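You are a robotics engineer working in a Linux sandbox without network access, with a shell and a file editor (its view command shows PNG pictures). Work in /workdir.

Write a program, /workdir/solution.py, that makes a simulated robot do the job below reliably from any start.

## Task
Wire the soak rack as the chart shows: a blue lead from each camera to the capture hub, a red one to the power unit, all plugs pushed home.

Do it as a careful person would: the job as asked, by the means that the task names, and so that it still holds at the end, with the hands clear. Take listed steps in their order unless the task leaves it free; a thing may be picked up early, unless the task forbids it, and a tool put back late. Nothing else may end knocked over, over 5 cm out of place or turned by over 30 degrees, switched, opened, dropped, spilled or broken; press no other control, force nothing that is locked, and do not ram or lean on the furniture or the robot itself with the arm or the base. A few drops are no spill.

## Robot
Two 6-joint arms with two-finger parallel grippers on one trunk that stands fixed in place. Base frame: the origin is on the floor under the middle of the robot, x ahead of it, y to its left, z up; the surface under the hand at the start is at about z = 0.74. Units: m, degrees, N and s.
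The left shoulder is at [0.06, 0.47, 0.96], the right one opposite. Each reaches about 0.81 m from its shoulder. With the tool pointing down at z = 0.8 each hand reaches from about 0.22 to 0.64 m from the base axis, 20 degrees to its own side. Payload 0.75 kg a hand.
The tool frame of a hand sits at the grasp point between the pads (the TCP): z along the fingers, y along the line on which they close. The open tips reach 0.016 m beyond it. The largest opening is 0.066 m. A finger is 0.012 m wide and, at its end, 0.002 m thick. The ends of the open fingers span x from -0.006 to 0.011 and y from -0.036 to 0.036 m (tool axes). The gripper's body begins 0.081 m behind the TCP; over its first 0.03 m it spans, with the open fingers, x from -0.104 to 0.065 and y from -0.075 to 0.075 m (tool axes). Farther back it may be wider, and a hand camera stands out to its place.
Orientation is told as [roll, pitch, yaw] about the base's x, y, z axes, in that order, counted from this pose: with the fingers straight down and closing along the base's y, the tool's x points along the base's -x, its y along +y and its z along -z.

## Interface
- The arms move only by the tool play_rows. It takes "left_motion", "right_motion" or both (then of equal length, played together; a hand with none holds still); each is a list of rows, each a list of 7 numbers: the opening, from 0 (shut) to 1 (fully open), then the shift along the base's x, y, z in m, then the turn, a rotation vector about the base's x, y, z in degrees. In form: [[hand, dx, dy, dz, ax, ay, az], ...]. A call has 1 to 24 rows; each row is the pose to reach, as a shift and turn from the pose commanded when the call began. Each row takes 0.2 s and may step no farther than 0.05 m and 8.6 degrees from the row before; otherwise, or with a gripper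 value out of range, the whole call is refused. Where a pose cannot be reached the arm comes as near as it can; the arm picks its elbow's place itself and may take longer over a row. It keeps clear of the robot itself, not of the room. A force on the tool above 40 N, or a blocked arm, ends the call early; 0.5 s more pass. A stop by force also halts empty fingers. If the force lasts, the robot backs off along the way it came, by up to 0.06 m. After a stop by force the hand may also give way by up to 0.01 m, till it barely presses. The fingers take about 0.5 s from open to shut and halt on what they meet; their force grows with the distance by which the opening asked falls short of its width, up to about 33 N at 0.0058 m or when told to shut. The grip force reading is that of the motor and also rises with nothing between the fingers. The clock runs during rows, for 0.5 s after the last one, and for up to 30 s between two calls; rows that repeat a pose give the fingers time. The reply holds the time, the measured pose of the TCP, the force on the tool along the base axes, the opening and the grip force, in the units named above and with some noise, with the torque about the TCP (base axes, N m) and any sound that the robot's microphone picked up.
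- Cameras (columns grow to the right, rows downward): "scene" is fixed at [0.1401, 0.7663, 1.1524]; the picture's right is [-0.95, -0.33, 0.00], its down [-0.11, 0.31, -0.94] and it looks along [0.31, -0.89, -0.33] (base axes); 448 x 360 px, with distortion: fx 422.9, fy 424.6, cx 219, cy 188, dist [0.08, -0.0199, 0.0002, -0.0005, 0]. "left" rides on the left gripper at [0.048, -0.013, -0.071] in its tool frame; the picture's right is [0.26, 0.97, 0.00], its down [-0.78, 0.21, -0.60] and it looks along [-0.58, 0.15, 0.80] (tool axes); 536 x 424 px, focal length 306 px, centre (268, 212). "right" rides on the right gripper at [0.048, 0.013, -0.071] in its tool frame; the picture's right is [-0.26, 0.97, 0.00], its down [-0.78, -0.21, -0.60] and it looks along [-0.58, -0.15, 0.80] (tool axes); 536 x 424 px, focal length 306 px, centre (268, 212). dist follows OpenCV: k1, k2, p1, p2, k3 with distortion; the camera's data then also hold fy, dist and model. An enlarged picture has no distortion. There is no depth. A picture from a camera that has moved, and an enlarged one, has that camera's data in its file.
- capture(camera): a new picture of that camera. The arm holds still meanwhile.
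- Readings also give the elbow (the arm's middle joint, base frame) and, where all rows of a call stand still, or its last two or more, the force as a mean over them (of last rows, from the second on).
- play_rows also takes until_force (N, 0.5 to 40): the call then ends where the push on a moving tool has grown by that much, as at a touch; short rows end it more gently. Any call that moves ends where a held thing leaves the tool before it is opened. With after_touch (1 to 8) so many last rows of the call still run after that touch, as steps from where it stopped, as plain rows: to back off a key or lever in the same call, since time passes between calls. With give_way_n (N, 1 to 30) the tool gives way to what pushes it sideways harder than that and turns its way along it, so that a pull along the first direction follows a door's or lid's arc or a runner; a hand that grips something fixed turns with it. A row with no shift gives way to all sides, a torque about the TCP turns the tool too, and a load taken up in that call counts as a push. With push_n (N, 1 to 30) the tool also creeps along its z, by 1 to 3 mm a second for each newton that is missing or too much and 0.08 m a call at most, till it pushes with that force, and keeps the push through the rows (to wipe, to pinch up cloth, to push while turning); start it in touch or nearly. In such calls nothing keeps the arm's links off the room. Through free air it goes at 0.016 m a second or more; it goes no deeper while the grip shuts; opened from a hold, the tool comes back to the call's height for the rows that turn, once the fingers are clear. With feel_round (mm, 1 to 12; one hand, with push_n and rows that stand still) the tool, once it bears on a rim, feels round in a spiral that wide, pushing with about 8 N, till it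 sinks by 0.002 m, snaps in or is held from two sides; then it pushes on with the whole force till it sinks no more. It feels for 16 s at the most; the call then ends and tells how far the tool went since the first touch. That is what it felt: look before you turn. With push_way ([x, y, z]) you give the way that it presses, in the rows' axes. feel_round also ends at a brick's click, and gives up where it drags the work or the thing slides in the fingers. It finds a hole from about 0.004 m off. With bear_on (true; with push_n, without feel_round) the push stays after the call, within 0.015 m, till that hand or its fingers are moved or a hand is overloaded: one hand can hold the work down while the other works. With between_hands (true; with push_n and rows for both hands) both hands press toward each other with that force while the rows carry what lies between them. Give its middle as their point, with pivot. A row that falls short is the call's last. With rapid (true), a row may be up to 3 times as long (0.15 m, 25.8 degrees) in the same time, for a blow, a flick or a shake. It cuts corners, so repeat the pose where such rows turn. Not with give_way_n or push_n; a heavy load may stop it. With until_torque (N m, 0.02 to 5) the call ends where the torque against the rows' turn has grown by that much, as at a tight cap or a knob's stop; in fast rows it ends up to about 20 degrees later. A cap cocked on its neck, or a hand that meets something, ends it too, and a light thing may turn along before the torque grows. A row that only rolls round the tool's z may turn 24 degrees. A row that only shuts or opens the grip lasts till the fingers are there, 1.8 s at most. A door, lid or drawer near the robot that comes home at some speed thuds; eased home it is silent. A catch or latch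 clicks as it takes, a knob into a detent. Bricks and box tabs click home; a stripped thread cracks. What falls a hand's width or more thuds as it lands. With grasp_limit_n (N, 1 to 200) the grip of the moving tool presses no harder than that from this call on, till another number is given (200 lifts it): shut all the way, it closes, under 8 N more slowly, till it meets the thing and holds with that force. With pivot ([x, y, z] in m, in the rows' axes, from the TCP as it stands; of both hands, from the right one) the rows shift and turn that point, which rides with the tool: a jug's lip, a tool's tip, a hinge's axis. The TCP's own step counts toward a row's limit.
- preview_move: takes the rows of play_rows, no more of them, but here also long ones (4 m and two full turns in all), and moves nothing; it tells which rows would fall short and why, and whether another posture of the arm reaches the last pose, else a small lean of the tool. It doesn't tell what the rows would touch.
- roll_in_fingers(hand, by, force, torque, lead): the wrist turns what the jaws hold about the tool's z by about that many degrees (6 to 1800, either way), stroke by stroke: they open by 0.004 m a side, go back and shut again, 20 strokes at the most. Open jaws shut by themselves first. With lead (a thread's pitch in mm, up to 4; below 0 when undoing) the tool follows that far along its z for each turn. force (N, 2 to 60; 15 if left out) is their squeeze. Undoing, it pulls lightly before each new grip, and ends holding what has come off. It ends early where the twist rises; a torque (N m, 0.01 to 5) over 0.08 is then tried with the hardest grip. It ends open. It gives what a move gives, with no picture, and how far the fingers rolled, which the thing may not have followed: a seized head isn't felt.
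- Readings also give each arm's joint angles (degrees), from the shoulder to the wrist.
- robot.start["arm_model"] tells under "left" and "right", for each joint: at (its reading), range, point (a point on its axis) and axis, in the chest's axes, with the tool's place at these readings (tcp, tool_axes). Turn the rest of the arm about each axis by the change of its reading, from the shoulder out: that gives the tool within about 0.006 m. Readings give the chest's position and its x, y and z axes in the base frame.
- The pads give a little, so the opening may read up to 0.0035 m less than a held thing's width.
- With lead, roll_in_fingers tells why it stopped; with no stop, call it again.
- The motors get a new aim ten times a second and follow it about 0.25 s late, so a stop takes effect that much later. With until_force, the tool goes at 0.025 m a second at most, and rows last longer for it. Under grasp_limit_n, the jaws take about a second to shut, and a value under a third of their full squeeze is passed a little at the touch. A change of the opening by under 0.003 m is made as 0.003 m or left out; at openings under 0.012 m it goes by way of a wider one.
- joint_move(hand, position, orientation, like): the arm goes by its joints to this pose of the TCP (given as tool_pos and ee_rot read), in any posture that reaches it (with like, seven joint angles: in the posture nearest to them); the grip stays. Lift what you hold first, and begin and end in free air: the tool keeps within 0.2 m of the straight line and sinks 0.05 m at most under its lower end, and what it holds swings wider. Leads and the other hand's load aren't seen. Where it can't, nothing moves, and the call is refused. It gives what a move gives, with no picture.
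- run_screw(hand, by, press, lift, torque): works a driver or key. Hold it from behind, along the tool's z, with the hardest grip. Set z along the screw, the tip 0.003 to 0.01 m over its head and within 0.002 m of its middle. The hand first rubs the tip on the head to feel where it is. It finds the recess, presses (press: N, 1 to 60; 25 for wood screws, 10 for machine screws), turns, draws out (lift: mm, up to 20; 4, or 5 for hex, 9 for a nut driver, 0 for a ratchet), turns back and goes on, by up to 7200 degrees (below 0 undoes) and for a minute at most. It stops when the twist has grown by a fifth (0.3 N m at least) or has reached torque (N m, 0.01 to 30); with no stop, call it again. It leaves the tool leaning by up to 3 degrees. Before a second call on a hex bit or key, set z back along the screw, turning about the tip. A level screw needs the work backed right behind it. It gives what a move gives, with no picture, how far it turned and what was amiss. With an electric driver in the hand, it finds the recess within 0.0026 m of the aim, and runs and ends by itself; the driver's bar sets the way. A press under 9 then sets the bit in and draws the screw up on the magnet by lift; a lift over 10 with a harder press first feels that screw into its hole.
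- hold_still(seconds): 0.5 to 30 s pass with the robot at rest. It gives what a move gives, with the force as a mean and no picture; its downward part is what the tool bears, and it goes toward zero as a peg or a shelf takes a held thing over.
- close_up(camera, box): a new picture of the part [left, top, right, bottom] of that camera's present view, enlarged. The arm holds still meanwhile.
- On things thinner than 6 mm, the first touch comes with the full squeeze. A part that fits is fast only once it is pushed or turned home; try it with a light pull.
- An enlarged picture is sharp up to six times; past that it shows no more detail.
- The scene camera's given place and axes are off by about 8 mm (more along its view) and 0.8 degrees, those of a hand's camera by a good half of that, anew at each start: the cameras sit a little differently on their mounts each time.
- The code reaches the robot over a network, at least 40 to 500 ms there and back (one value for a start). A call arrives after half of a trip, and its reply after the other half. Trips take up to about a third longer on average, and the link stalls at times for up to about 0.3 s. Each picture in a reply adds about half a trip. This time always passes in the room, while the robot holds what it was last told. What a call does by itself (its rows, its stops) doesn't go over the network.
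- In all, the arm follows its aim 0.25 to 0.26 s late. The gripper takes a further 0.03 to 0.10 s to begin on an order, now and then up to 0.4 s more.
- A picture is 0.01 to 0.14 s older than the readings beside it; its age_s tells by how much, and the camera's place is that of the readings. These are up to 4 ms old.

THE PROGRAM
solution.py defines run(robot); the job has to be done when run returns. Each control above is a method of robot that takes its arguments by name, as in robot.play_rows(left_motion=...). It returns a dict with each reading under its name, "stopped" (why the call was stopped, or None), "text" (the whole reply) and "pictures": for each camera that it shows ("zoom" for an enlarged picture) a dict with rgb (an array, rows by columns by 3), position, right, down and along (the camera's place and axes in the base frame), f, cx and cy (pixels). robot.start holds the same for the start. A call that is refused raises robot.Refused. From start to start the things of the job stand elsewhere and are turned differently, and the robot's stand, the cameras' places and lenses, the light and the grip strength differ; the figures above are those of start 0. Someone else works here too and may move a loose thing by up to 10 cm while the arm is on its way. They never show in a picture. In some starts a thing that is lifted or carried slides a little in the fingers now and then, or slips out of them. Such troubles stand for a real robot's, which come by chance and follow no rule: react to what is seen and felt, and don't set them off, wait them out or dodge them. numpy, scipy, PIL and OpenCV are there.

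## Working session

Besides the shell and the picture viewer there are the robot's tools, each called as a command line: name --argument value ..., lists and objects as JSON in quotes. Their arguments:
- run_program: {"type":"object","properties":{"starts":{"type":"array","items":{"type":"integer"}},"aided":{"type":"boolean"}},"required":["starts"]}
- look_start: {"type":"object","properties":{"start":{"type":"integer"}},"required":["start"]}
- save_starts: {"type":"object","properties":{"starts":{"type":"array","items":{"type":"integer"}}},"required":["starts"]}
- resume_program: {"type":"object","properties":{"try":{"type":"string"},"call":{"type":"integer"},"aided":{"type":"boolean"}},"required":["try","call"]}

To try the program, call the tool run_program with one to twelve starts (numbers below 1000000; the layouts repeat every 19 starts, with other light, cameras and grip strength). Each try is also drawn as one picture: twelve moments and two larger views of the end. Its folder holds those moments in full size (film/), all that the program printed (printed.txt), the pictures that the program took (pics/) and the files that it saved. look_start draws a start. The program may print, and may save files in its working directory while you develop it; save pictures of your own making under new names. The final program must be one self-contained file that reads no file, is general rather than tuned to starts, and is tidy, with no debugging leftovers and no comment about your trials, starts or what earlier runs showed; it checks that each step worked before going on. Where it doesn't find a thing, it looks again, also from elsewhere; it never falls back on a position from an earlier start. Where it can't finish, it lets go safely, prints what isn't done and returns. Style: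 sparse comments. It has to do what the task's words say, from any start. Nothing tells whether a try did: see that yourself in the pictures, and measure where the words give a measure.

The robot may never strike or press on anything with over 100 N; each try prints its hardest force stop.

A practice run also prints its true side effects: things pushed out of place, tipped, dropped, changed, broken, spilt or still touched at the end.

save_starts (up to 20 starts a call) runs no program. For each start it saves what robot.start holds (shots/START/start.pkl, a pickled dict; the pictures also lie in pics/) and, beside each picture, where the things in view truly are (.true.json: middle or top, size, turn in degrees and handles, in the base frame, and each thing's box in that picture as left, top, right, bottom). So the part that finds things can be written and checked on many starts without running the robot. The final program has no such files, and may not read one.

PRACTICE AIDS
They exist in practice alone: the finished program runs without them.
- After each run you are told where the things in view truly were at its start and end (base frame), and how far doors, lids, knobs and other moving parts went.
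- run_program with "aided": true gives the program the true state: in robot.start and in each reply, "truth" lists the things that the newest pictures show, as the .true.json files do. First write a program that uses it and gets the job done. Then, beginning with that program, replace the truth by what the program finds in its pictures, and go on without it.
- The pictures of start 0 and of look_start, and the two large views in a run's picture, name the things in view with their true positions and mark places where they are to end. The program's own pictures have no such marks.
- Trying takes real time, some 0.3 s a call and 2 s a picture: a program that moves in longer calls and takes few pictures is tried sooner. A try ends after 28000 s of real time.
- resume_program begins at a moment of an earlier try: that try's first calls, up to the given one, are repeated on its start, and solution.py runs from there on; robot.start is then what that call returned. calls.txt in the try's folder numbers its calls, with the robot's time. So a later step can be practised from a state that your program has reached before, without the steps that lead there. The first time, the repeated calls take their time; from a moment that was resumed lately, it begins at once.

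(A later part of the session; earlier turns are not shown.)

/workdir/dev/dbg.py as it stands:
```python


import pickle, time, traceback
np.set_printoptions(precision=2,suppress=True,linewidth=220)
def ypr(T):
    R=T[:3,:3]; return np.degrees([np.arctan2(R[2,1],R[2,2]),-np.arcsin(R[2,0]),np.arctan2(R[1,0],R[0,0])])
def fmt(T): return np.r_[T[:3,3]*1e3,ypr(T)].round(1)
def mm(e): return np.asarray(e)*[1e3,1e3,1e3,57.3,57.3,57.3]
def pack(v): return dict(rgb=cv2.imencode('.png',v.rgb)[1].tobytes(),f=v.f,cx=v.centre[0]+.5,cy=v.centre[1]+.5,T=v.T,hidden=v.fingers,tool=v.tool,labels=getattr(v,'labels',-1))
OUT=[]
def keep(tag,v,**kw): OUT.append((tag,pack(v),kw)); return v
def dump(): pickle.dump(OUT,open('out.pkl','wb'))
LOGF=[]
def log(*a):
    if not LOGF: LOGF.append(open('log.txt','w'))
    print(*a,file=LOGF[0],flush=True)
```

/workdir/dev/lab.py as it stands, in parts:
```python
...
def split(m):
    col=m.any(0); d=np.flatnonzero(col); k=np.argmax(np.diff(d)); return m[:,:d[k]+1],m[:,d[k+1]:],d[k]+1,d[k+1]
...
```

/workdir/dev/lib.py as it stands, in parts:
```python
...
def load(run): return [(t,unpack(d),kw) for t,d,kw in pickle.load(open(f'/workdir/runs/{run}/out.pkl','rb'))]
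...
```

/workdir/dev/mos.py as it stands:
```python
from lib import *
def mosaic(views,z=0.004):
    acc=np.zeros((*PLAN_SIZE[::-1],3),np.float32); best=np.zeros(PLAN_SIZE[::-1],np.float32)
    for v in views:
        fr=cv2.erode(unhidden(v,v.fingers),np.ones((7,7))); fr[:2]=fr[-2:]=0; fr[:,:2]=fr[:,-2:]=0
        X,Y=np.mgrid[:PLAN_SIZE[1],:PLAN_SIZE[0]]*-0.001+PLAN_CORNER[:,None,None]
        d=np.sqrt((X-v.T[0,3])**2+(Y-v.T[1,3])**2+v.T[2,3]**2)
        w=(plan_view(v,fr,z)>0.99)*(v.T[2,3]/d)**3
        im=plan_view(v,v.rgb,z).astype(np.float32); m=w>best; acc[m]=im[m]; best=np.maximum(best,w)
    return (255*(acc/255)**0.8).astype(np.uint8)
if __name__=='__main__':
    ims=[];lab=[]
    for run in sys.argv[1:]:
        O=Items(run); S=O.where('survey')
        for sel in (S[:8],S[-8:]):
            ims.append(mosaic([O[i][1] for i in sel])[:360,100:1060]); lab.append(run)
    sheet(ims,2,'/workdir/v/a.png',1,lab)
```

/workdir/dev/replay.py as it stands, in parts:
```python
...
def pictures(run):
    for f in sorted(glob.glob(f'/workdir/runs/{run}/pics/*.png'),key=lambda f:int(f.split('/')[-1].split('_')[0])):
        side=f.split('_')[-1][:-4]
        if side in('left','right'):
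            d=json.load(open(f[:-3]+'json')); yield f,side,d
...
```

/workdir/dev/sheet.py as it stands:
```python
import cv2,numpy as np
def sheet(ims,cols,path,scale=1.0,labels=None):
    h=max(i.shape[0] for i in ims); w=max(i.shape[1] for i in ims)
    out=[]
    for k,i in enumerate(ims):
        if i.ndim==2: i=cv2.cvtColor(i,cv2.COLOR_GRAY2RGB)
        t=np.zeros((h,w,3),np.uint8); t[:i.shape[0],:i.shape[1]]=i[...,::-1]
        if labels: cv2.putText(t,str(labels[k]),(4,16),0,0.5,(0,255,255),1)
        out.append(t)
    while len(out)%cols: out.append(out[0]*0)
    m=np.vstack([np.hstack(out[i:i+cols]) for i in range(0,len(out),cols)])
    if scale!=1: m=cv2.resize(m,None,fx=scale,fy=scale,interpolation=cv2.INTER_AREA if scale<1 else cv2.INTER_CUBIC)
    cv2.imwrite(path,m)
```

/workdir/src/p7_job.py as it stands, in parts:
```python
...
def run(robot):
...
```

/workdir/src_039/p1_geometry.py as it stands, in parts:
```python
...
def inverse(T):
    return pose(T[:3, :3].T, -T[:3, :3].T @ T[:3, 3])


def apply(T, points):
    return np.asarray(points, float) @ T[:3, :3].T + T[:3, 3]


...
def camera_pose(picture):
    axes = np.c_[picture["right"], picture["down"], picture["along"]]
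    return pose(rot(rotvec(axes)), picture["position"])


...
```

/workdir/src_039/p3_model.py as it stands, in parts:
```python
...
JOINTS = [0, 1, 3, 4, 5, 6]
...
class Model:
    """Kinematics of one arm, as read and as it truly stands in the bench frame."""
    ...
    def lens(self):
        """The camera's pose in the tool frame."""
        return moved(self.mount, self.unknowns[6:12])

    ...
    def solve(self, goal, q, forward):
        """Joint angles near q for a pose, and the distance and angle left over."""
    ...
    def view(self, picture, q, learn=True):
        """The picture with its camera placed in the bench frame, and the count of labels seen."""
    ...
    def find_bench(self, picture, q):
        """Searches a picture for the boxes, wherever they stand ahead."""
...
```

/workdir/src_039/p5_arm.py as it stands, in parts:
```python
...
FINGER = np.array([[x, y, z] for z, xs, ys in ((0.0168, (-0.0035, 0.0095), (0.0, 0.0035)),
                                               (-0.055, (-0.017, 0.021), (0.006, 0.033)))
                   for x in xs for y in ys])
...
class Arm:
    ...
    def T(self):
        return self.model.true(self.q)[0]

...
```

run_program --starts '[209,210,211,212,213,214,215,216,217,218,219,220]'

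```text
start 209: the program ran to its end; ended at 1745 s after 1124 calls; force stops 1, the hardest at 40 N; side effects: none; picture: runs/039_start209/film.png
truly, at the start (base frame, m): data lead middle [0.278, 0.262, 0.742]; data plug middle [0.39, 0.294, 0.745], turned -85.0 degrees; data plug middle [0.393, 0.246, 0.745], turned -86.0 degrees; data lead middle [0.304, 0.198, 0.743]; data plug middle [0.42, 0.201, 0.745], turned -100.0 degrees; data plug middle [0.412, 0.154, 0.745], turned -101.0 degrees; data lead middle [0.298, 0.092, 0.742]; data plug middle [0.414, 0.105, 0.745], turned -96.0 degrees; data plug middle [0.409, 0.057, 0.745], turned -96.0 degrees; data lead middle [0.352, -0.014, 0.742]; data plug middle [0.464, 0.018, 0.745], turned -86.0 degrees; data plug middle [0.467, -0.03, 0.745], turned -86.0 degrees; power lead middle [0.311, -0.1, 0.742]; power plug middle [0.426, -0.081, 0.746], turned -92.0 degrees; power plug middle [0.424, -0.128, 0.746], turned -92.0 degrees; power lead middle [0.289, -0.199, 0.742]
truly, at the end (base frame, m): data lead middle [0.408, 0.109, 0.756]; data plug middle [0.519, 0.163, 0.772], turned -90.0 degrees; data plug middle [0.519, 0.062, 0.772], turned -90.0 degrees; data lead middle [0.426, 0.115, 0.756]; data plug middle [0.519, 0.231, 0.772], turned -90.0 degrees; data plug middle [0.519, -0.008, 0.772], turned -90.0 degrees; data lead middle [0.435, 0.061, 0.755]; data plug middle [0.519, 0.197, 0.772], turned -90.0 degrees; data plug middle [0.519, -0.078, 0.772], turned -90.0 degrees; data lead middle [0.435, -0.008, 0.754]; data plug middle [0.519, 0.129, 0.772], turned -90.0 degrees; data plug middle [0.519, -0.148, 0.772], turned -90.0 degrees; power lead middle [0.435, -0.109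, 0.754]; power plug middle [0.519, 0.028, 0.772], turned -90.0 degrees; power plug middle [0.519, -0.249, 0.772], turned -90.0 degrees; power lead middle [0.434, -0.18, 0.755]
Trouble with the red plug for camera B: the right arm stopped in row 2 (right hand): the force on the tool passed its limit at 40 N (the readings are from after the stop); the commanded pose is now the measured one
All the plugs are home.

start 210: the program ran to its end; ended at 1977 s after 1303 calls; force stops 2, the hardest at 40 N; side effects: none; picture: runs/039_start210/film.png
truly, at the start (base frame, m): data lead middle [0.308, 0.276, 0.742]; data plug middle [0.397, 0.351, 0.745], turned -62.0 degrees; data plug middle [0.419, 0.308, 0.745], turned -62.0 degrees; data lead middle [0.307, 0.203, 0.744]; data plug middle [0.421, 0.239, 0.745], turned -80.0 degrees; data plug middle [0.42, 0.193, 0.745], turned -84.0 degrees; data lead middle [0.336, 0.153, 0.743]; data plug middle [0.453, 0.149, 0.745], turned -101.0 degrees; data plug middle [0.44, 0.103, 0.745], turned -104.0 degrees; data lead middle [0.345, 0.025, 0.742]; data plug middle [0.457, 0.055, 0.745], turned -87.0 degrees; data plug middle [0.46, 0.007, 0.745], turned -87.0 degrees; power lead middle [0.307, -0.053, 0.742]; power plug middle [0.422, -0.036, 0.746], turned -93.0 degrees; power plug middle [0.419, -0.083, 0.746], turned -93.0 degrees; power lead middle [0.366, -0.118, 0.742]
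truly, at the end (base frame, m): data lead middle [0.408, 0.159, 0.756]; data plug middle [0.519, 0.213, 0.772], turned -90.0 degrees; data plug middle [0.519, 0.112, 0.772], turned -90.0 degrees; data lead middle [0.424, 0.163, 0.756]; data plug middle [0.519, 0.281, 0.772], turned -90.0 degrees; data plug middle [0.519, 0.042, 0.772], turned -90.0 degrees; data lead middle [0.433, 0.113, 0.755]; data plug middle [0.519, 0.247, 0.771], turned -90.0 degrees; data plug middle [0.519, -0.028, 0.772], turned -90.0 degrees; data lead middle [0.436, 0.042, 0.753]; data plug middle [0.519, 0.179, 0.772], turned -90.0 degrees; power lead middle [0.434, -0.06, 0.754]; power plug middle [0.519, 0.078, 0.772], turned -89.0 degrees; power lead middle [0.434, -0.134, 0.756]; power plug middle [0.519, 0.008, 0.773], turned -90.0 degrees; power lead middle [0.424, -0.182, 0.755]
Trouble with the blue plug for camera C: the right arm stopped in row 2 (right hand): the force on the tool passed its limit at 40 N (the readings are from after the stop); the commanded pose is now the measured one
All the plugs are home.

start 211: the program ran to its end; ended at 1869 s after 1168 calls; force stops 1, the hardest at 40 N; side effects: none; picture: runs/039_start211/film.png
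truly, at the start (base frame, m): data lead middle [0.354, 0.384, 0.742]; data plug middle [0.456, 0.44, 0.745], turned -73.0 degrees; data plug middle [0.47, 0.394, 0.745], turned -73.0 degrees; data lead middle [0.277, 0.203, 0.742]; data plug middle [0.389, 0.235, 0.745], turned -85.0 degrees; data plug middle [0.392, 0.19, 0.746], turned -87.0 degrees; data lead middle [0.364, 0.226, 0.743]; data plug middle [0.474, 0.252, 0.745], turned -83.0 degrees; data plug middle [0.48, 0.204, 0.745], turned -83.0 degrees; data lead middle [0.35, 0.159, 0.743]; data plug middle [0.467, 0.154, 0.745], turned -105.0 degrees; data plug middle [0.455, 0.107, 0.745], turned -105.0 degrees; power lead middle [0.349, 0.067, 0.742]; power plug middle [0.465, 0.056, 0.746], turned -108.0 degrees; power plug middle [0.451, 0.01, 0.746], turned -108.0 degrees; power lead middle [0.363, -0.023, 0.742]
truly, at the end (base frame, m): data lead middle [0.408, 0.259, 0.757]; data plug middle [0.519, 0.313, 0.772], turned -90.0 degrees; data plug middle [0.519, 0.212, 0.772], turned -90.0 degrees; data lead middle [0.443, 0.215, 0.759]; data plug middle [0.519, 0.347, 0.772], turned -89.0 degrees; data plug middle [0.519, 0.072, 0.772], turned -90.0 degrees; data lead middle [0.424, 0.264, 0.756]; data plug middle [0.519, 0.381, 0.772], turned -90.0 degrees; data plug middle [0.519, 0.142, 0.772], turned -90.0 degrees; data lead middle [0.435, 0.142, 0.755]; data plug middle [0.519, 0.279, 0.772], turned -90.0 degrees; data plug middle [0.519, 0.002, 0.772], turned -90.0 degrees; power lead middle [0.435, 0.039, 0.753]; power plug middle [0.519, 0.178, 0.772], turned -89.0 degrees; power plug middle [0.519, -0.099, 0.772], turned -91.0 degrees; power lead middle [0.434, -0.032, 0.755]
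Trouble with the blue plug for camera C: it could not be made out in the fingers
All the plugs are home.

start 212: the program ran to its end; ended at 2513 s after 1383 calls; force stops 0; side effects: none; picture: runs/039_start212/film.png
truly, at the start (base frame, m): data lead middle [0.384, 0.301, 0.742]; data plug middle [0.495, 0.335, 0.745], turned -85.0 degrees; data plug middle [0.499, 0.287, 0.745], turned -85.0 degrees; data lead middle [0.374, 0.225, 0.742]; data plug middle [0.49, 0.229, 0.745], turned -100.0 degrees; data plug middle [0.482, 0.182, 0.745], turned -100.0 degrees; data lead middle [0.297, 0.104, 0.743]; data plug middle [0.418, 0.087, 0.745], turned -110.0 degrees; data plug middle [0.39, 0.043, 0.745], turned -106.0 degrees; data lead middle [0.364, 0.049, 0.742]; data plug middle [0.48, 0.039, 0.745], turned -107.0 degrees; data plug middle [0.466, -0.007, 0.745], turned -107.0 degrees; power lead middle [0.357, -0.121, 0.743]; power plug middle [0.459, -0.065, 0.746], turned -71.0 degrees; power plug middle [0.472, -0.109, 0.746], turned -79.0 degrees; power lead middle [0.336, -0.178, 0.743]
truly, at the end (base frame, m): data lead middle [0.408, 0.11, 0.756]; data plug middle [0.519, 0.163, 0.772], turned -90.0 degrees; data plug middle [0.519, 0.062, 0.772], turned -90.0 degrees; data lead middle [0.425, 0.115, 0.756]; data plug middle [0.519, 0.231, 0.772], turned -90.0 degrees; data plug middle [0.519, -0.008, 0.772], turned -90.0 degrees; data lead middle [0.434, 0.061, 0.755]; data plug middle [0.519, 0.197, 0.772], turned -90.0 degrees; data plug middle [0.519, -0.078, 0.772], turned -90.0 degrees; data lead middle [0.437, -0.008, 0.753]; data plug middle [0.519, 0.129, 0.772], turned -90.0 degrees; data plug middle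 [0.519, -0.148, 0.772], turned -90.0 degrees; power lead middle [0.435, -0.111, 0.753]; power plug middle [0.519, 0.028, 0.772], turned -89.0 degrees; power plug middle [0.519, -0.249, 0.771], turned -89.0 degrees; power lead middle [0.444, -0.174, 0.756]
Trouble with the red plug for camera B: it was not found
Trouble with the red plug for camera B: it was not found
All the plugs are home.

start 213: the program ran to its end; ended at 2705 s after 1425 calls; force stops 0; side effects: none; picture: runs/039_start213/film.png
truly, at the start (base frame, m): data lead middle [0.365, 0.395, 0.744]; data plug middle [0.477, 0.441, 0.745], turned -81.0 degrees; data plug middle [0.477, 0.392, 0.745], turned -77.0 degrees; data lead middle [0.354, 0.372, 0.743]; data plug middle [0.467, 0.347, 0.745], turned -112.0 degrees; data plug middle [0.448, 0.304, 0.745], turned -114.0 degrees; data lead middle [0.308, 0.222, 0.743]; data plug middle [0.424, 0.242, 0.745], turned -91.0 degrees; data plug middle [0.42, 0.196, 0.745], turned -93.0 degrees; data lead middle [0.329, 0.162, 0.743]; data plug middle [0.444, 0.152, 0.745], turned -105.0 degrees; data plug middle [0.432, 0.106, 0.745], turned -108.0 degrees; power lead middle [0.371, 0.03, 0.742]; power plug middle [0.482, 0.065, 0.746], turned -85.0 degrees; power plug middle [0.487, 0.017, 0.746], turned -85.0 degrees; power lead middle [0.302, -0.019, 0.745]
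truly, at the end (base frame, m): data lead middle [0.434, 0.262, 0.761]; data plug middle [0.519, 0.313, 0.772], turned 90.0 degrees; data plug middle [0.519, 0.212, 0.772], turned -90.0 degrees; data lead middle [0.424, 0.262, 0.755]; data plug middle [0.519, 0.381, 0.772], turned -90.0 degrees; data plug middle [0.519, 0.142, 0.772], turned -90.0 degrees; data lead middle [0.446, 0.197, 0.757]; data plug middle [0.519, 0.347, 0.772], turned -90.0 degrees; data plug middle [0.519, 0.072, 0.772], turned 90.0 degrees; data lead middle [0.436, 0.141, 0.755]; data plug middle [0.519, 0.279, 0.772], turned -90.0 degrees; data plug middle [0.519, 0.002, 0.772], turned -90.0 degrees; power lead middle [0.435, 0.043, 0.753]; power plug middle [0.519, 0.178, 0.772], turned -90.0 degrees; power plug middle [0.519, -0.099, 0.771], turned -90.0 degrees; power lead middle [0.439, -0.032, 0.758]
Trouble with the red plug for power unit port 4: it is not right home
Trouble with the blue plug for hub port 3: a pose is out of the left arm's reach
All the plugs are home.

start 214: the program ran to its end; ended at 1695 s after 1097 calls; force stops 0; side effects: none; picture: runs/039_start214/film.png
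truly, at the start (base frame, m): data lead middle [0.269, 0.266, 0.742]; data plug middle [0.385, 0.251, 0.745], turned -109.0 degrees; data plug middle [0.369, 0.206, 0.745], turned -109.0 degrees; data lead middle [0.372, 0.105, 0.743]; data plug middle [0.477, 0.154, 0.745], turned -75.0 degrees; data plug middle [0.489, 0.108, 0.745], turned -76.0 degrees; data lead middle [0.367, 0.044, 0.742]; data plug middle [0.481, 0.064, 0.745], turned -88.0 degrees; data plug middle [0.48, 0.017, 0.745], turned -94.0 degrees; data lead middle [0.352, -0.082, 0.742]; data plug middle [0.463, -0.045, 0.745], turned -84.0 degrees; data plug middle [0.468, -0.093, 0.745], turned -84.0 degrees; power lead middle [0.341, -0.189, 0.742]; power plug middle [0.449, -0.141, 0.746], turned -74.0 degrees; power plug middle [0.453, -0.186, 0.746], turned -91.0 degrees; power lead middle [0.301, -0.247, 0.743]
truly, at the end (base frame, m): data lead middle [0.408, 0.059, 0.756]; data plug middle [0.519, 0.113, 0.772], turned -90.0 degrees; data plug middle [0.519, 0.012, 0.772], turned -90.0 degrees; data lead middle [0.425, 0.064, 0.755]; data plug middle [0.519, 0.181, 0.772], turned -90.0 degrees; data plug middle [0.519, -0.058, 0.772], turned -90.0 degrees; data lead middle [0.434, 0.006, 0.754]; data plug middle [0.519, 0.147, 0.772], turned -90.0 degrees; data plug middle [0.519, -0.128, 0.772], turned -90.0 degrees; data lead middle [0.435, -0.06, 0.755]; data plug middle [0.519, 0.079, 0.772], turned -90.0 degrees; power lead middle [0.434, -0.159, 0.756]; power plug middle [0.519, -0.022, 0.772], turned -90.0 degrees; power plug middle [0.519, -0.299, 0.772], turned -90.0 degrees; power lead middle [0.433, -0.23, 0.756]; power plug middle [0.519, -0.092, 0.772], turned -90.0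 degrees
Trouble with the red plug for power unit port 4: it is not right home
All the plugs are home.

start 215: the program ran to its end; ended at 1701 s after 1125 calls; force stops 1, the hardest at 40 N; side effects: none; picture: runs/039_start215/film.png
truly, at the start (base frame, m): data lead middle [0.388, 0.276, 0.744]; data plug middle [0.492, 0.328, 0.745], turned -74.0 degrees; data plug middle [0.504, 0.281, 0.745], turned -76.0 degrees; data lead middle [0.359, 0.248, 0.742]; data plug middle [0.47, 0.213, 0.745], turned -117.0 degrees; data plug middle [0.445, 0.171, 0.745], turned -115.0 degrees; data lead middle [0.297, 0.057, 0.743]; data plug middle [0.4, 0.113, 0.745], turned -73.0 degrees; data plug middle [0.412, 0.066, 0.745], turned -71.0 degrees; data lead middle [0.367, 0.025, 0.744]; data plug middle [0.484, 0.047, 0.745], turned -91.0 degrees; data plug middle [0.478, 0.0, 0.745], turned -96.0 degrees; power lead middle [0.36, -0.046, 0.745]; power plug middle [0.473, -0.067, 0.746], turned -112.0 degrees; power plug middle [0.457, -0.112, 0.746], turned -113.0 degrees; power lead middle [0.273, -0.163, 0.742]
truly, at the end (base frame, m): data lead middle [0.408, 0.109, 0.756]; data plug middle [0.519, 0.163, 0.772], turned -90.0 degrees; data plug middle [0.519, 0.062, 0.772], turned -90.0 degrees; data lead middle [0.427, 0.116, 0.757]; data plug middle [0.519, 0.231, 0.772], turned -90.0 degrees; data plug middle [0.519, -0.008, 0.772], turned -90.0 degrees; data lead middle [0.437, 0.059, 0.753]; data plug middle [0.519, 0.197, 0.772], turned -90.0 degrees; data plug middle [0.519, -0.078, 0.772], turned -90.0 degrees; data lead middle [0.451, -0.018, 0.755]; data plug middle [0.519, 0.129, 0.772], turned -90.0 degrees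; data plug middle [0.519, -0.148, 0.772], turned -90.0 degrees; power lead middle [0.467, -0.089, 0.764]; power plug middle [0.519, 0.028, 0.772], turned -88.0 degrees; power plug middle [0.519, -0.249, 0.772], turned -90.0 degrees; power lead middle [0.433, -0.178, 0.756]
Trouble with the red plug for power unit port 4: it sits badly in the fingers
All the plugs are home.

start 216: the program ran to its end; ended at 1851 s after 1115 calls; force stops 0; side effects: none; picture: runs/039_start216/film.png
truly, at the start (base frame, m): data lead middle [0.297, 0.265, 0.743]; data plug middle [0.379, 0.349, 0.745], turned -56.0 degrees; data plug middle [0.405, 0.307, 0.745], turned -55.0 degrees; data lead middle [0.368, 0.238, 0.743]; data plug middle [0.484, 0.247, 0.745], turned -99.0 degrees; data plug middle [0.477, 0.199, 0.745], turned -99.0 degrees; data lead middle [0.357, 0.139, 0.742]; data plug middle [0.473, 0.149, 0.745], turned -97.0 degrees; data plug middle [0.467, 0.101, 0.745], turned -97.0 degrees; data lead middle [0.323, 0.034, 0.742]; data plug middle [0.438, 0.055, 0.745], turned -92.0 degrees; data plug middle [0.436, 0.007, 0.745], turned -92.0 degrees; power lead middle [0.349, -0.091, 0.742]; power plug middle [0.449, -0.031, 0.746], turned -71.0 degrees; power plug middle [0.464, -0.076, 0.746], turned -76.0 degrees; power lead middle [0.324, -0.134, 0.743]
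truly, at the end (base frame, m): data lead middle [0.408, 0.159, 0.755]; data plug middle [0.519, 0.213, 0.772], turned -90.0 degrees; data plug middle [0.519, 0.112, 0.772], turned -90.0 degrees; data lead middle [0.424, 0.16, 0.756]; data plug middle [0.519, 0.281, 0.772], turned -90.0 degrees; data plug middle [0.519, 0.042, 0.772], turned -90.0 degrees; data lead middle [0.435, 0.112, 0.756]; data plug middle [0.519, 0.247, 0.772], turned -90.0 degrees; data plug middle [0.519, -0.028, 0.772], turned -90.0 degrees; data lead middle [0.435, 0.04, 0.754]; data plug middle [0.519, 0.179, 0.772], turned -90.0 degrees; data plug middle [0.519, -0.098, 0.772], turned -90.0 degrees; power lead middle [0.434, -0.06, 0.754]; power plug middle [0.519, 0.078, 0.772], turned -90.0 degrees; power plug middle [0.519, -0.199, 0.772], turned -90.0 degrees; power lead middle [0.433, -0.129, 0.757]
Trouble with the red plug: the fingers came down on something
All the plugs are home.

start 217: the program ran to its end; ended at 1853 s after 1215 calls; force stops 1, the hardest at 40 N; side effects: none; picture: runs/039_start217/film.png
truly, at the start (base frame, m): data lead middle [0.338, 0.394, 0.742]; data plug middle [0.453, 0.372, 0.745], turned -113.0 degrees; data plug middle [0.434, 0.328, 0.745], turned -113.0 degrees; data lead middle [0.36, 0.221, 0.742]; data plug middle [0.469, 0.261, 0.745], turned -82.0 degrees; data plug middle [0.476, 0.213, 0.745], turned -82.0 degrees; data lead middle [0.355, 0.148, 0.742]; data plug middle [0.47, 0.167, 0.745], turned -93.0 degrees; data plug middle [0.468, 0.119, 0.745], turned -93.0 degrees; data lead middle [0.321, 0.075, 0.742]; data plug middle [0.437, 0.08, 0.745], turned -99.0 degrees; data plug middle [0.429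, 0.033, 0.745], turned -99.0 degrees; power lead middle [0.353, -0.101, 0.742]; power plug middle [0.451, -0.038, 0.746], turned -73.0 degrees; power plug middle [0.468, -0.082, 0.746], turned -70.0 degrees; power lead middle [0.342, -0.121, 0.745]
truly, at the end (base frame, m): data lead middle [0.408, 0.159, 0.756]; data plug middle [0.519, 0.213, 0.772], turned -90.0 degrees; data plug middle [0.519, 0.112, 0.772], turned -90.0 degrees; data lead middle [0.424, 0.163, 0.755]; data plug middle [0.519, 0.281, 0.772], turned -90.0 degrees; data plug middle [0.519, 0.042, 0.772], turned -90.0 degrees; data lead middle [0.436, 0.113, 0.756]; data plug middle [0.519, 0.247, 0.772], turned -90.0 degrees; data plug middle [0.519, -0.028, 0.772], turned -90.0 degrees; data lead middle [0.435, 0.041, 0.754]; data plug middle [0.519, 0.179, 0.772], turned -90.0 degrees; data plug middle [0.519, -0.098, 0.772], turned -90.0 degrees; power lead middle [0.435, -0.06, 0.753]; power plug middle [0.519, 0.078, 0.772], turned -89.0 degrees; power plug middle [0.519, -0.199, 0.772], turned -90.0 degrees; power lead middle [0.434, -0.129, 0.755]
All the plugs are home.

start 218: the program ran to its end; ended at 1898 s after 1297 calls; force stops 7, the hardest at 40 N; side effects: none; picture: runs/039_start218/film.png
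truly, at the start (base frame, m): data lead middle [0.331, 0.314, 0.742]; data plug middle [0.438, 0.36, 0.745], turned -79.0 degrees; data plug middle [0.447, 0.313, 0.745], turned -79.0 degrees; data lead middle [0.363, 0.228, 0.742]; data plug middle [0.472, 0.269, 0.745], turned -81.0 degrees; data plug middle [0.479, 0.221, 0.745], turned -81.0 degrees; data lead middle [0.349, 0.134, 0.742]; data plug middle [0.46, 0.167, 0.745], turned -85.0 degrees; data plug middle [0.464, 0.12, 0.745], turned -85.0 degrees; data lead middle [0.37, 0.009, 0.743]; data plug middle [0.467, 0.075, 0.745], turned -67.0 degrees; data plug middle [0.484, 0.03, 0.745], turned -69.0 degrees; power lead middle [0.374, -0.062, 0.743]; power plug middle [0.489, -0.049, 0.746], turned -90.0 degrees; power plug middle [0.487, -0.097, 0.746], turned -97.0 degrees; power lead middle [0.329, -0.192, 0.742]
truly, at the end (base frame, m): data lead middle [0.408, 0.159, 0.756]; data plug middle [0.519, 0.213, 0.772], turned -90.0 degrees; data plug middle [0.519, 0.112, 0.772], turned -90.0 degrees; data lead middle [0.424, 0.163, 0.756]; data plug middle [0.519, 0.281, 0.772], turned -90.0 degrees; data plug middle [0.519, 0.042, 0.772], turned -90.0 degrees; data lead middle [0.437, 0.112, 0.756]; data plug middle [0.519, 0.247, 0.772], turned -90.0 degrees; data plug middle [0.519, -0.028, 0.772], turned -90.0 degrees; data lead middle [0.443, 0.045, 0.752]; data plug middle [0.519, 0.179, 0.772], turned -90.0 degrees; data plug middle [0.519, -0.098, 0.772], turned -90.0 degrees; power lead middle [0.469, -0.049, 0.762]; power plug middle [0.519, -0.199, 0.772], turned 90.0 degrees; power plug middle [0.519, 0.078, 0.772], turned -90.0 degrees; power lead middle [0.435, -0.134, 0.757]
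Trouble with the red plug for camera D: the right arm stopped in row 2 (right hand): the force on the tool passed its limit at 40 N (the readings are from after the stop); the commanded pose is now the measured one
All the plugs are home.

start 219: the program ran to its end; ended at 2052 s after 1080 calls; force stops 0; side effects: none; picture: runs/039_start219/film.png
truly, at the start (base frame, m): data lead middle [0.301, 0.379, 0.742]; data plug middle [0.416, 0.399, 0.745], turned -92.0 degrees; data plug middle [0.414, 0.351, 0.745], turned -92.0 degrees; data lead middle [0.273, 0.205, 0.742]; data plug middle [0.363, 0.279, 0.745], turned -63.0 degrees; data plug middle [0.385, 0.236, 0.745], turned -63.0 degrees; data lead middle [0.37, 0.202, 0.745]; data plug middle [0.485, 0.199, 0.745], turned -105.0 degrees; data plug middle [0.473, 0.152, 0.745], turned -105.0 degrees; data lead middle [0.371, 0.079, 0.742]; data plug middle [0.479, 0.097, 0.745], turned -81.0 degrees; data plug middle [0.487, 0.05, 0.745], turned -81.0 degrees; power lead middle [0.309, 0.034, 0.742]; power plug middle [0.42, 0.044, 0.746], turned -96.0 degrees; power plug middle [0.423, -0.002, 0.746], turned -99.0 degrees; power lead middle [0.325, -0.026, 0.744]
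truly, at the end (base frame, m): data lead middle [0.408, 0.209, 0.756]; data plug middle [0.519, 0.263, 0.772], turned -90.0 degrees; data plug middle [0.519, 0.162, 0.772], turned -90.0 degrees; data lead middle [0.424, 0.212, 0.756]; data plug middle [0.519, 0.331, 0.772], turned -90.0 degrees; data plug middle [0.519, 0.092, 0.772], turned -90.0 degrees; data lead middle [0.432, 0.158, 0.757]; data plug middle [0.519, 0.297, 0.772], turned -90.0 degrees; data plug middle [0.519, 0.022, 0.772], turned -90.0 degrees; data lead middle [0.435, 0.097, 0.754]; data plug middle [0.519, 0.229, 0.772], turned -90.0 degrees; data plug middle [0.519, -0.048, 0.772], turned -90.0 degrees; power lead middle [0.434, -0.009, 0.754]; power plug middle [0.519, 0.128, 0.772], turned -90.0 degrees; power plug middle [0.519, -0.149, 0.772], turned -90.0 degrees; power lead middle [0.434, -0.083, 0.756]
All the plugs are home.

start 220: the program ran to its end; ended at 2375 s after 1261 calls; force stops 3, the hardest at 40 N; side effects: none; picture: runs/039_start220/film.png
truly, at the start (base frame, m): data lead middle [0.39, 0.381, 0.742]; data plug middle [0.506, 0.371, 0.745], turned -107.0 degrees; data plug middle [0.492, 0.325, 0.745], turned -107.0 degrees; data lead middle [0.288, 0.169, 0.743]; data plug middle [0.385, 0.237, 0.745], turned -68.0 degrees; data plug middle [0.4, 0.191, 0.745], turned -70.0 degrees; data lead middle [0.33, 0.117, 0.743]; data plug middle [0.442, 0.147, 0.745], turned -87.0 degrees; data plug middle [0.445, 0.099, 0.745], turned -88.0 degrees; data lead middle [0.37, 0.043, 0.743]; data plug middle [0.486, 0.061, 0.745], turned -94.0 degrees; data plug middle [0.481, 0.013, 0.745], turned -94.0 degrees; power lead middle [0.369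, -0.014, 0.743]; power plug middle [0.482, -0.027, 0.746], turned -102.0 degrees; power plug middle [0.472, -0.073, 0.746], turned -109.0 degrees; power lead middle [0.361, -0.178, 0.742]
truly, at the end (base frame, m): data lead middle [0.408, 0.16, 0.756]; data plug middle [0.519, 0.213, 0.772], turned -90.0 degrees; data plug middle [0.519, 0.112, 0.772], turned -90.0 degrees; data lead middle [0.425, 0.165, 0.755]; data plug middle [0.519, 0.281, 0.772], turned -90.0 degrees; data plug middle [0.519, 0.042, 0.771], turned -90.0 degrees; data lead middle [0.436, 0.113, 0.753]; data plug middle [0.519, 0.247, 0.771], turned -90.0 degrees; data plug middle [0.519, -0.028, 0.772], turned -90.0 degrees; data lead middle [0.436, 0.039, 0.753]; data plug middle [0.519, 0.179, 0.772], turned -90.0 degrees; data plug middle [0.519, -0.098, 0.772], turned -90.0 degrees; power lead middle [0.435, -0.059, 0.752]; power plug middle [0.519, 0.078, 0.772], turned -89.0 degrees; power lead middle [0.437, -0.126, 0.754]; power plug middle [0.519, 0.008, 0.772], turned -90.0 degrees
All the plugs are home.
```

save_starts --starts '[209,210,211,212,213,214,215,216,217,218,219,220]'

```text
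shots/209: start.pkl, pics/000_scene.true.json, pics/000_right.true.json, pics/000_left.true.json
shots/210: start.pkl, pics/000_scene.true.json, pics/000_right.true.json, pics/000_left.true.json
shots/211: start.pkl, pics/000_scene.true.json, pics/000_right.true.json, pics/000_left.true.json
shots/212: start.pkl, pics/000_scene.true.json, pics/000_right.true.json, pics/000_left.true.json
shots/213: start.pkl, pics/000_scene.true.json, pics/000_right.true.json, pics/000_left.true.json
shots/214: start.pkl, pics/000_scene.true.json, pics/000_right.true.json, pics/000_left.true.json
shots/215: start.pkl, pics/000_scene.true.json, pics/000_right.true.json, pics/000_left.true.json
shots/216: start.pkl, pics/000_scene.true.json, pics/000_right.true.json, pics/000_left.true.json
shots/217: start.pkl, pics/000_scene.true.json, pics/000_right.true.json, pics/000_left.true.json
shots/218: start.pkl, pics/000_scene.true.json, pics/000_right.true.json, pics/000_left.true.json
shots/219: start.pkl, pics/000_scene.true.json, pics/000_right.true.json, pics/000_left.true.json
shots/220: start.pkl, pics/000_scene.true.json, pics/000_right.true.json, pics/000_left.true.json
```

```bash
cd /workdir; ls runs/039_start209/pics | sort -n | head -12; ls runs/039_start209/pics | sort -n | tail -30 | tr '\n' ' '; tail -32 runs/039_start209/calls.txt | tr '\n' ';'
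```

```text
000_left.json
000_left.png
000_right.json
000_right.png
000_scene.json
000_scene.png
007_left.json
007_left.png
008_left.json
008_left.png
011_left.json
011_left.png
1158_zoom.json 1158_zoom.png 1160_left.json 1160_left.png 1161_zoom.json 1161_zoom.png 1163_left.json 1163_left.png 1165_left.json 1165_left.png 1168_left.json 1168_left.png 1170_left.json 1170_left.png 1172_left.json 1172_left.png 1174_left.json 1174_left.png 1177_right.json 1177_right.png 1179_right.json 1179_right.png 1181_right.json 1181_right.png 1183_right.json 1183_right.png 1185_right.json 1185_right.png 1187_right.json 1187_right.png 1093 1699.0 s capture;1094 1699.2 s close_up;1095 1700.7 s play_rows;1096 1700.8 s capture;1097 1701.0 s close_up;1098 1703.5 s play_rows;1099 1703.5 s capture;1100 1706.3 s play_rows;1101 1706.3 s capture;1102 1708.8 s play_rows;1103 1708.9 s capture;1104 1711.4 s play_rows;1105 1711.5 s capture;1106 1714.9 s play_rows;1107 1715.0 s capture;1108 1717.5 s play_rows;1109 1717.6 s capture;1110 1722.4 s play_rows;1111 1725.0 s play_rows;1112 1725.1 s capture;1113 1727.5 s play_rows;1114 1727.6 s capture;1115 1730.1 s play_rows;1116 1730.2 s capture;1117 1732.7 s play_rows;1118 1732.8 s capture;1119 1735.4 s play_rows;1120 1735.4 s capture;1121 1738.2 s play_rows;1122 1738.3 s capture;1123 1740.9 s play_rows;1124 1744.5 s play_rows;
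```

```bash
cd /workdir/dev; cat > endmos.py <<'E'
"""End mosaics of clean-build runs: recalibrates offline from the saved pictures."""
from mos import *
import json,os,re
from multiprocessing import Pool
def picture(f):
    d=json.load(open(f[:-4]+'.json')); d['rgb']=cv2.imread(f)[...,::-1].copy(); return d
def one(run):
    n=run.split('start')[1]
    start=pickle.load(open(f'/workdir/shots/{n}/start.pkl','rb')); views=[]
    for side,sign in (('left',1),('right',-1)):
        F=sorted(glob.glob(f'/workdir/runs/{run}/pics/*_{side}.png'),key=lambda f:int(os.path.basename(f).split('_')[0]))[1:]
        m=Model(start,side); rest=np.radians(start[f'{side}_joint angles'])[JOINTS]
        def qq(p): return m.solve(camera_pose(p)@inverse(m.mount),m.solve(camera_pose(p)@inverse(m.mount),rest,m.read)[0],m.read)[0]
        k=next(k for k,f in enumerate(F) if m.find_bench(picture(f),qq(picture(f))))
        for f in F[k:k+12]+F[-12:]:
            p=picture(f); v=m.view(p,qq(p))
            if f in F[-6:]:
                v.tool=v.T@inverse(m.lens()); fi=FINGER+[0,0.033,0]
                v.fingers=[apply(v.tool,fi*[1,s,1]) for s in (1,-1)]; views.append((side,v))
    a=mosaic([v for s,v in views if s=='right'])[110:400,460:940]
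    b=mosaic([v for s,v in views if s=='left'])[110:400,220:700]
    return a,b
if __name__=='__main__':
    runs=sys.argv[1:]
    with Pool(4) as P: R=P.map(one,runs)
    sheet([r[0] for r in R],3,'/workdir/v/a.png',1.3,runs)
    sheet([r[1] for r in R],3,'/workdir/v/b.png',1.3,runs)
E
time OMP_NUM_THREADS=1 python3 endmos.py $(cd ../runs; ls -d 039_*)
```

```text
real	1m6.622s
user	2m5.800s
sys	0m1.619s
```

View /workdir/v/a.png

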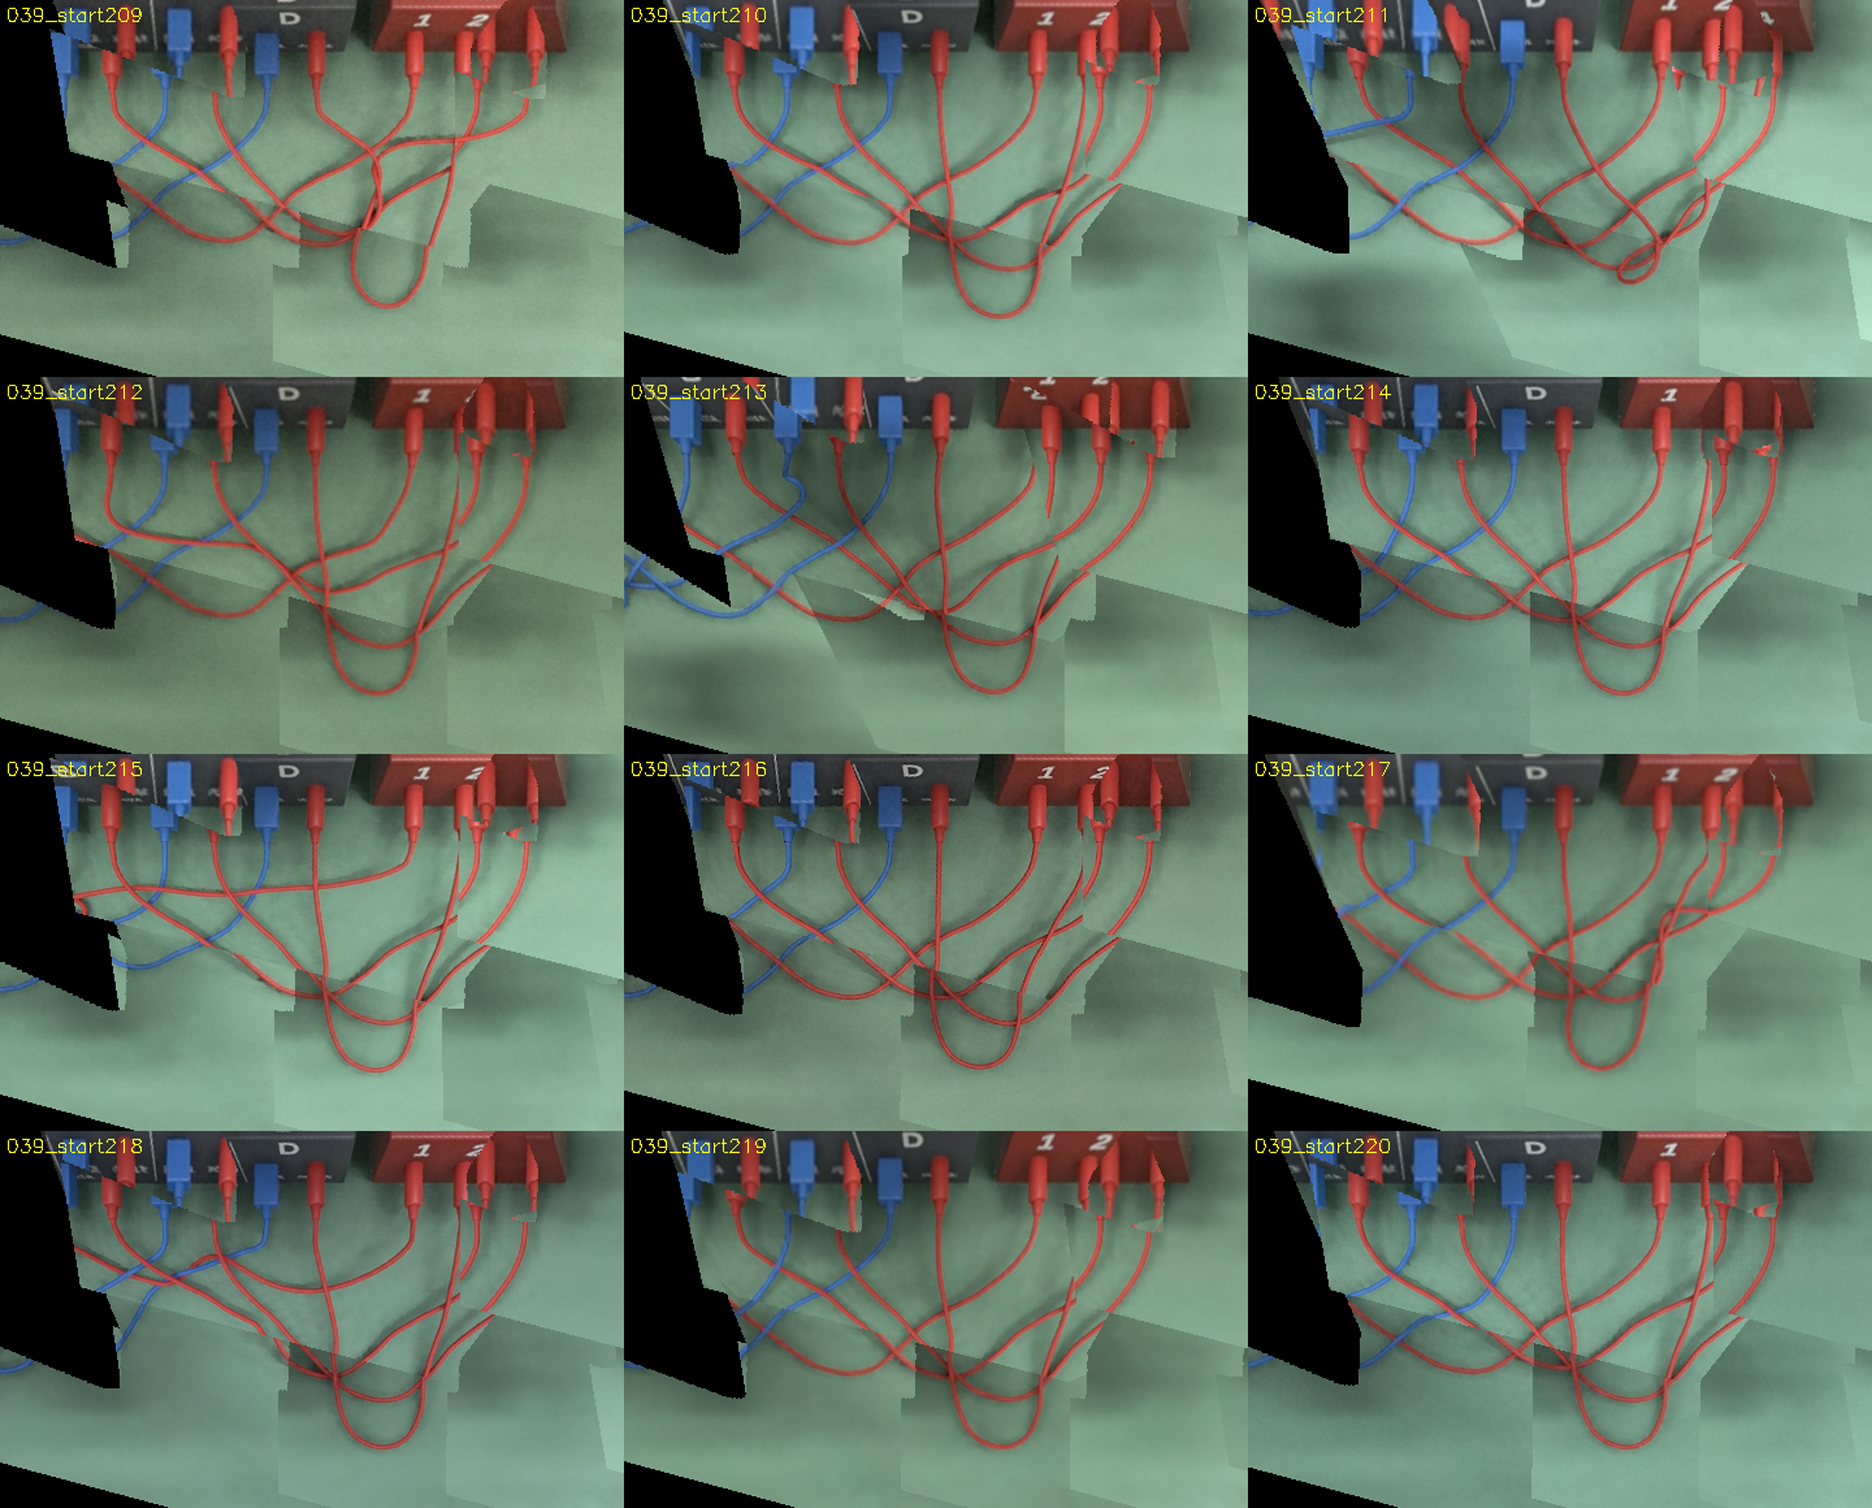

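```bash
cd /workdir/dev; python3 - <<'E'
from lib import *
import os
ims=[];lab=[]
for n in (209,211,217):
    F=sorted(glob.glob(f'/workdir/runs/039_start{n}/pics/*_right.png'),key=lambda f:int(os.path.basename(f).split('_')[0]))[-6:]
    for f in (F[2],F[3]):
        im=cv2.imread(f)[::-1,::-1,::-1][150:]; im=(255*(im/255.)**.7).astype(np.uint8)
        ims.append(cv2.resize(im,None,fx=1.75,fy=1.75,interpolation=cv2.INTER_CUBIC)); lab.append(f'{n} {os.path.basename(f)}')
sheet(ims,2,'/workdir/v/a.png',1,lab)
E
```

```text
(no output)
```

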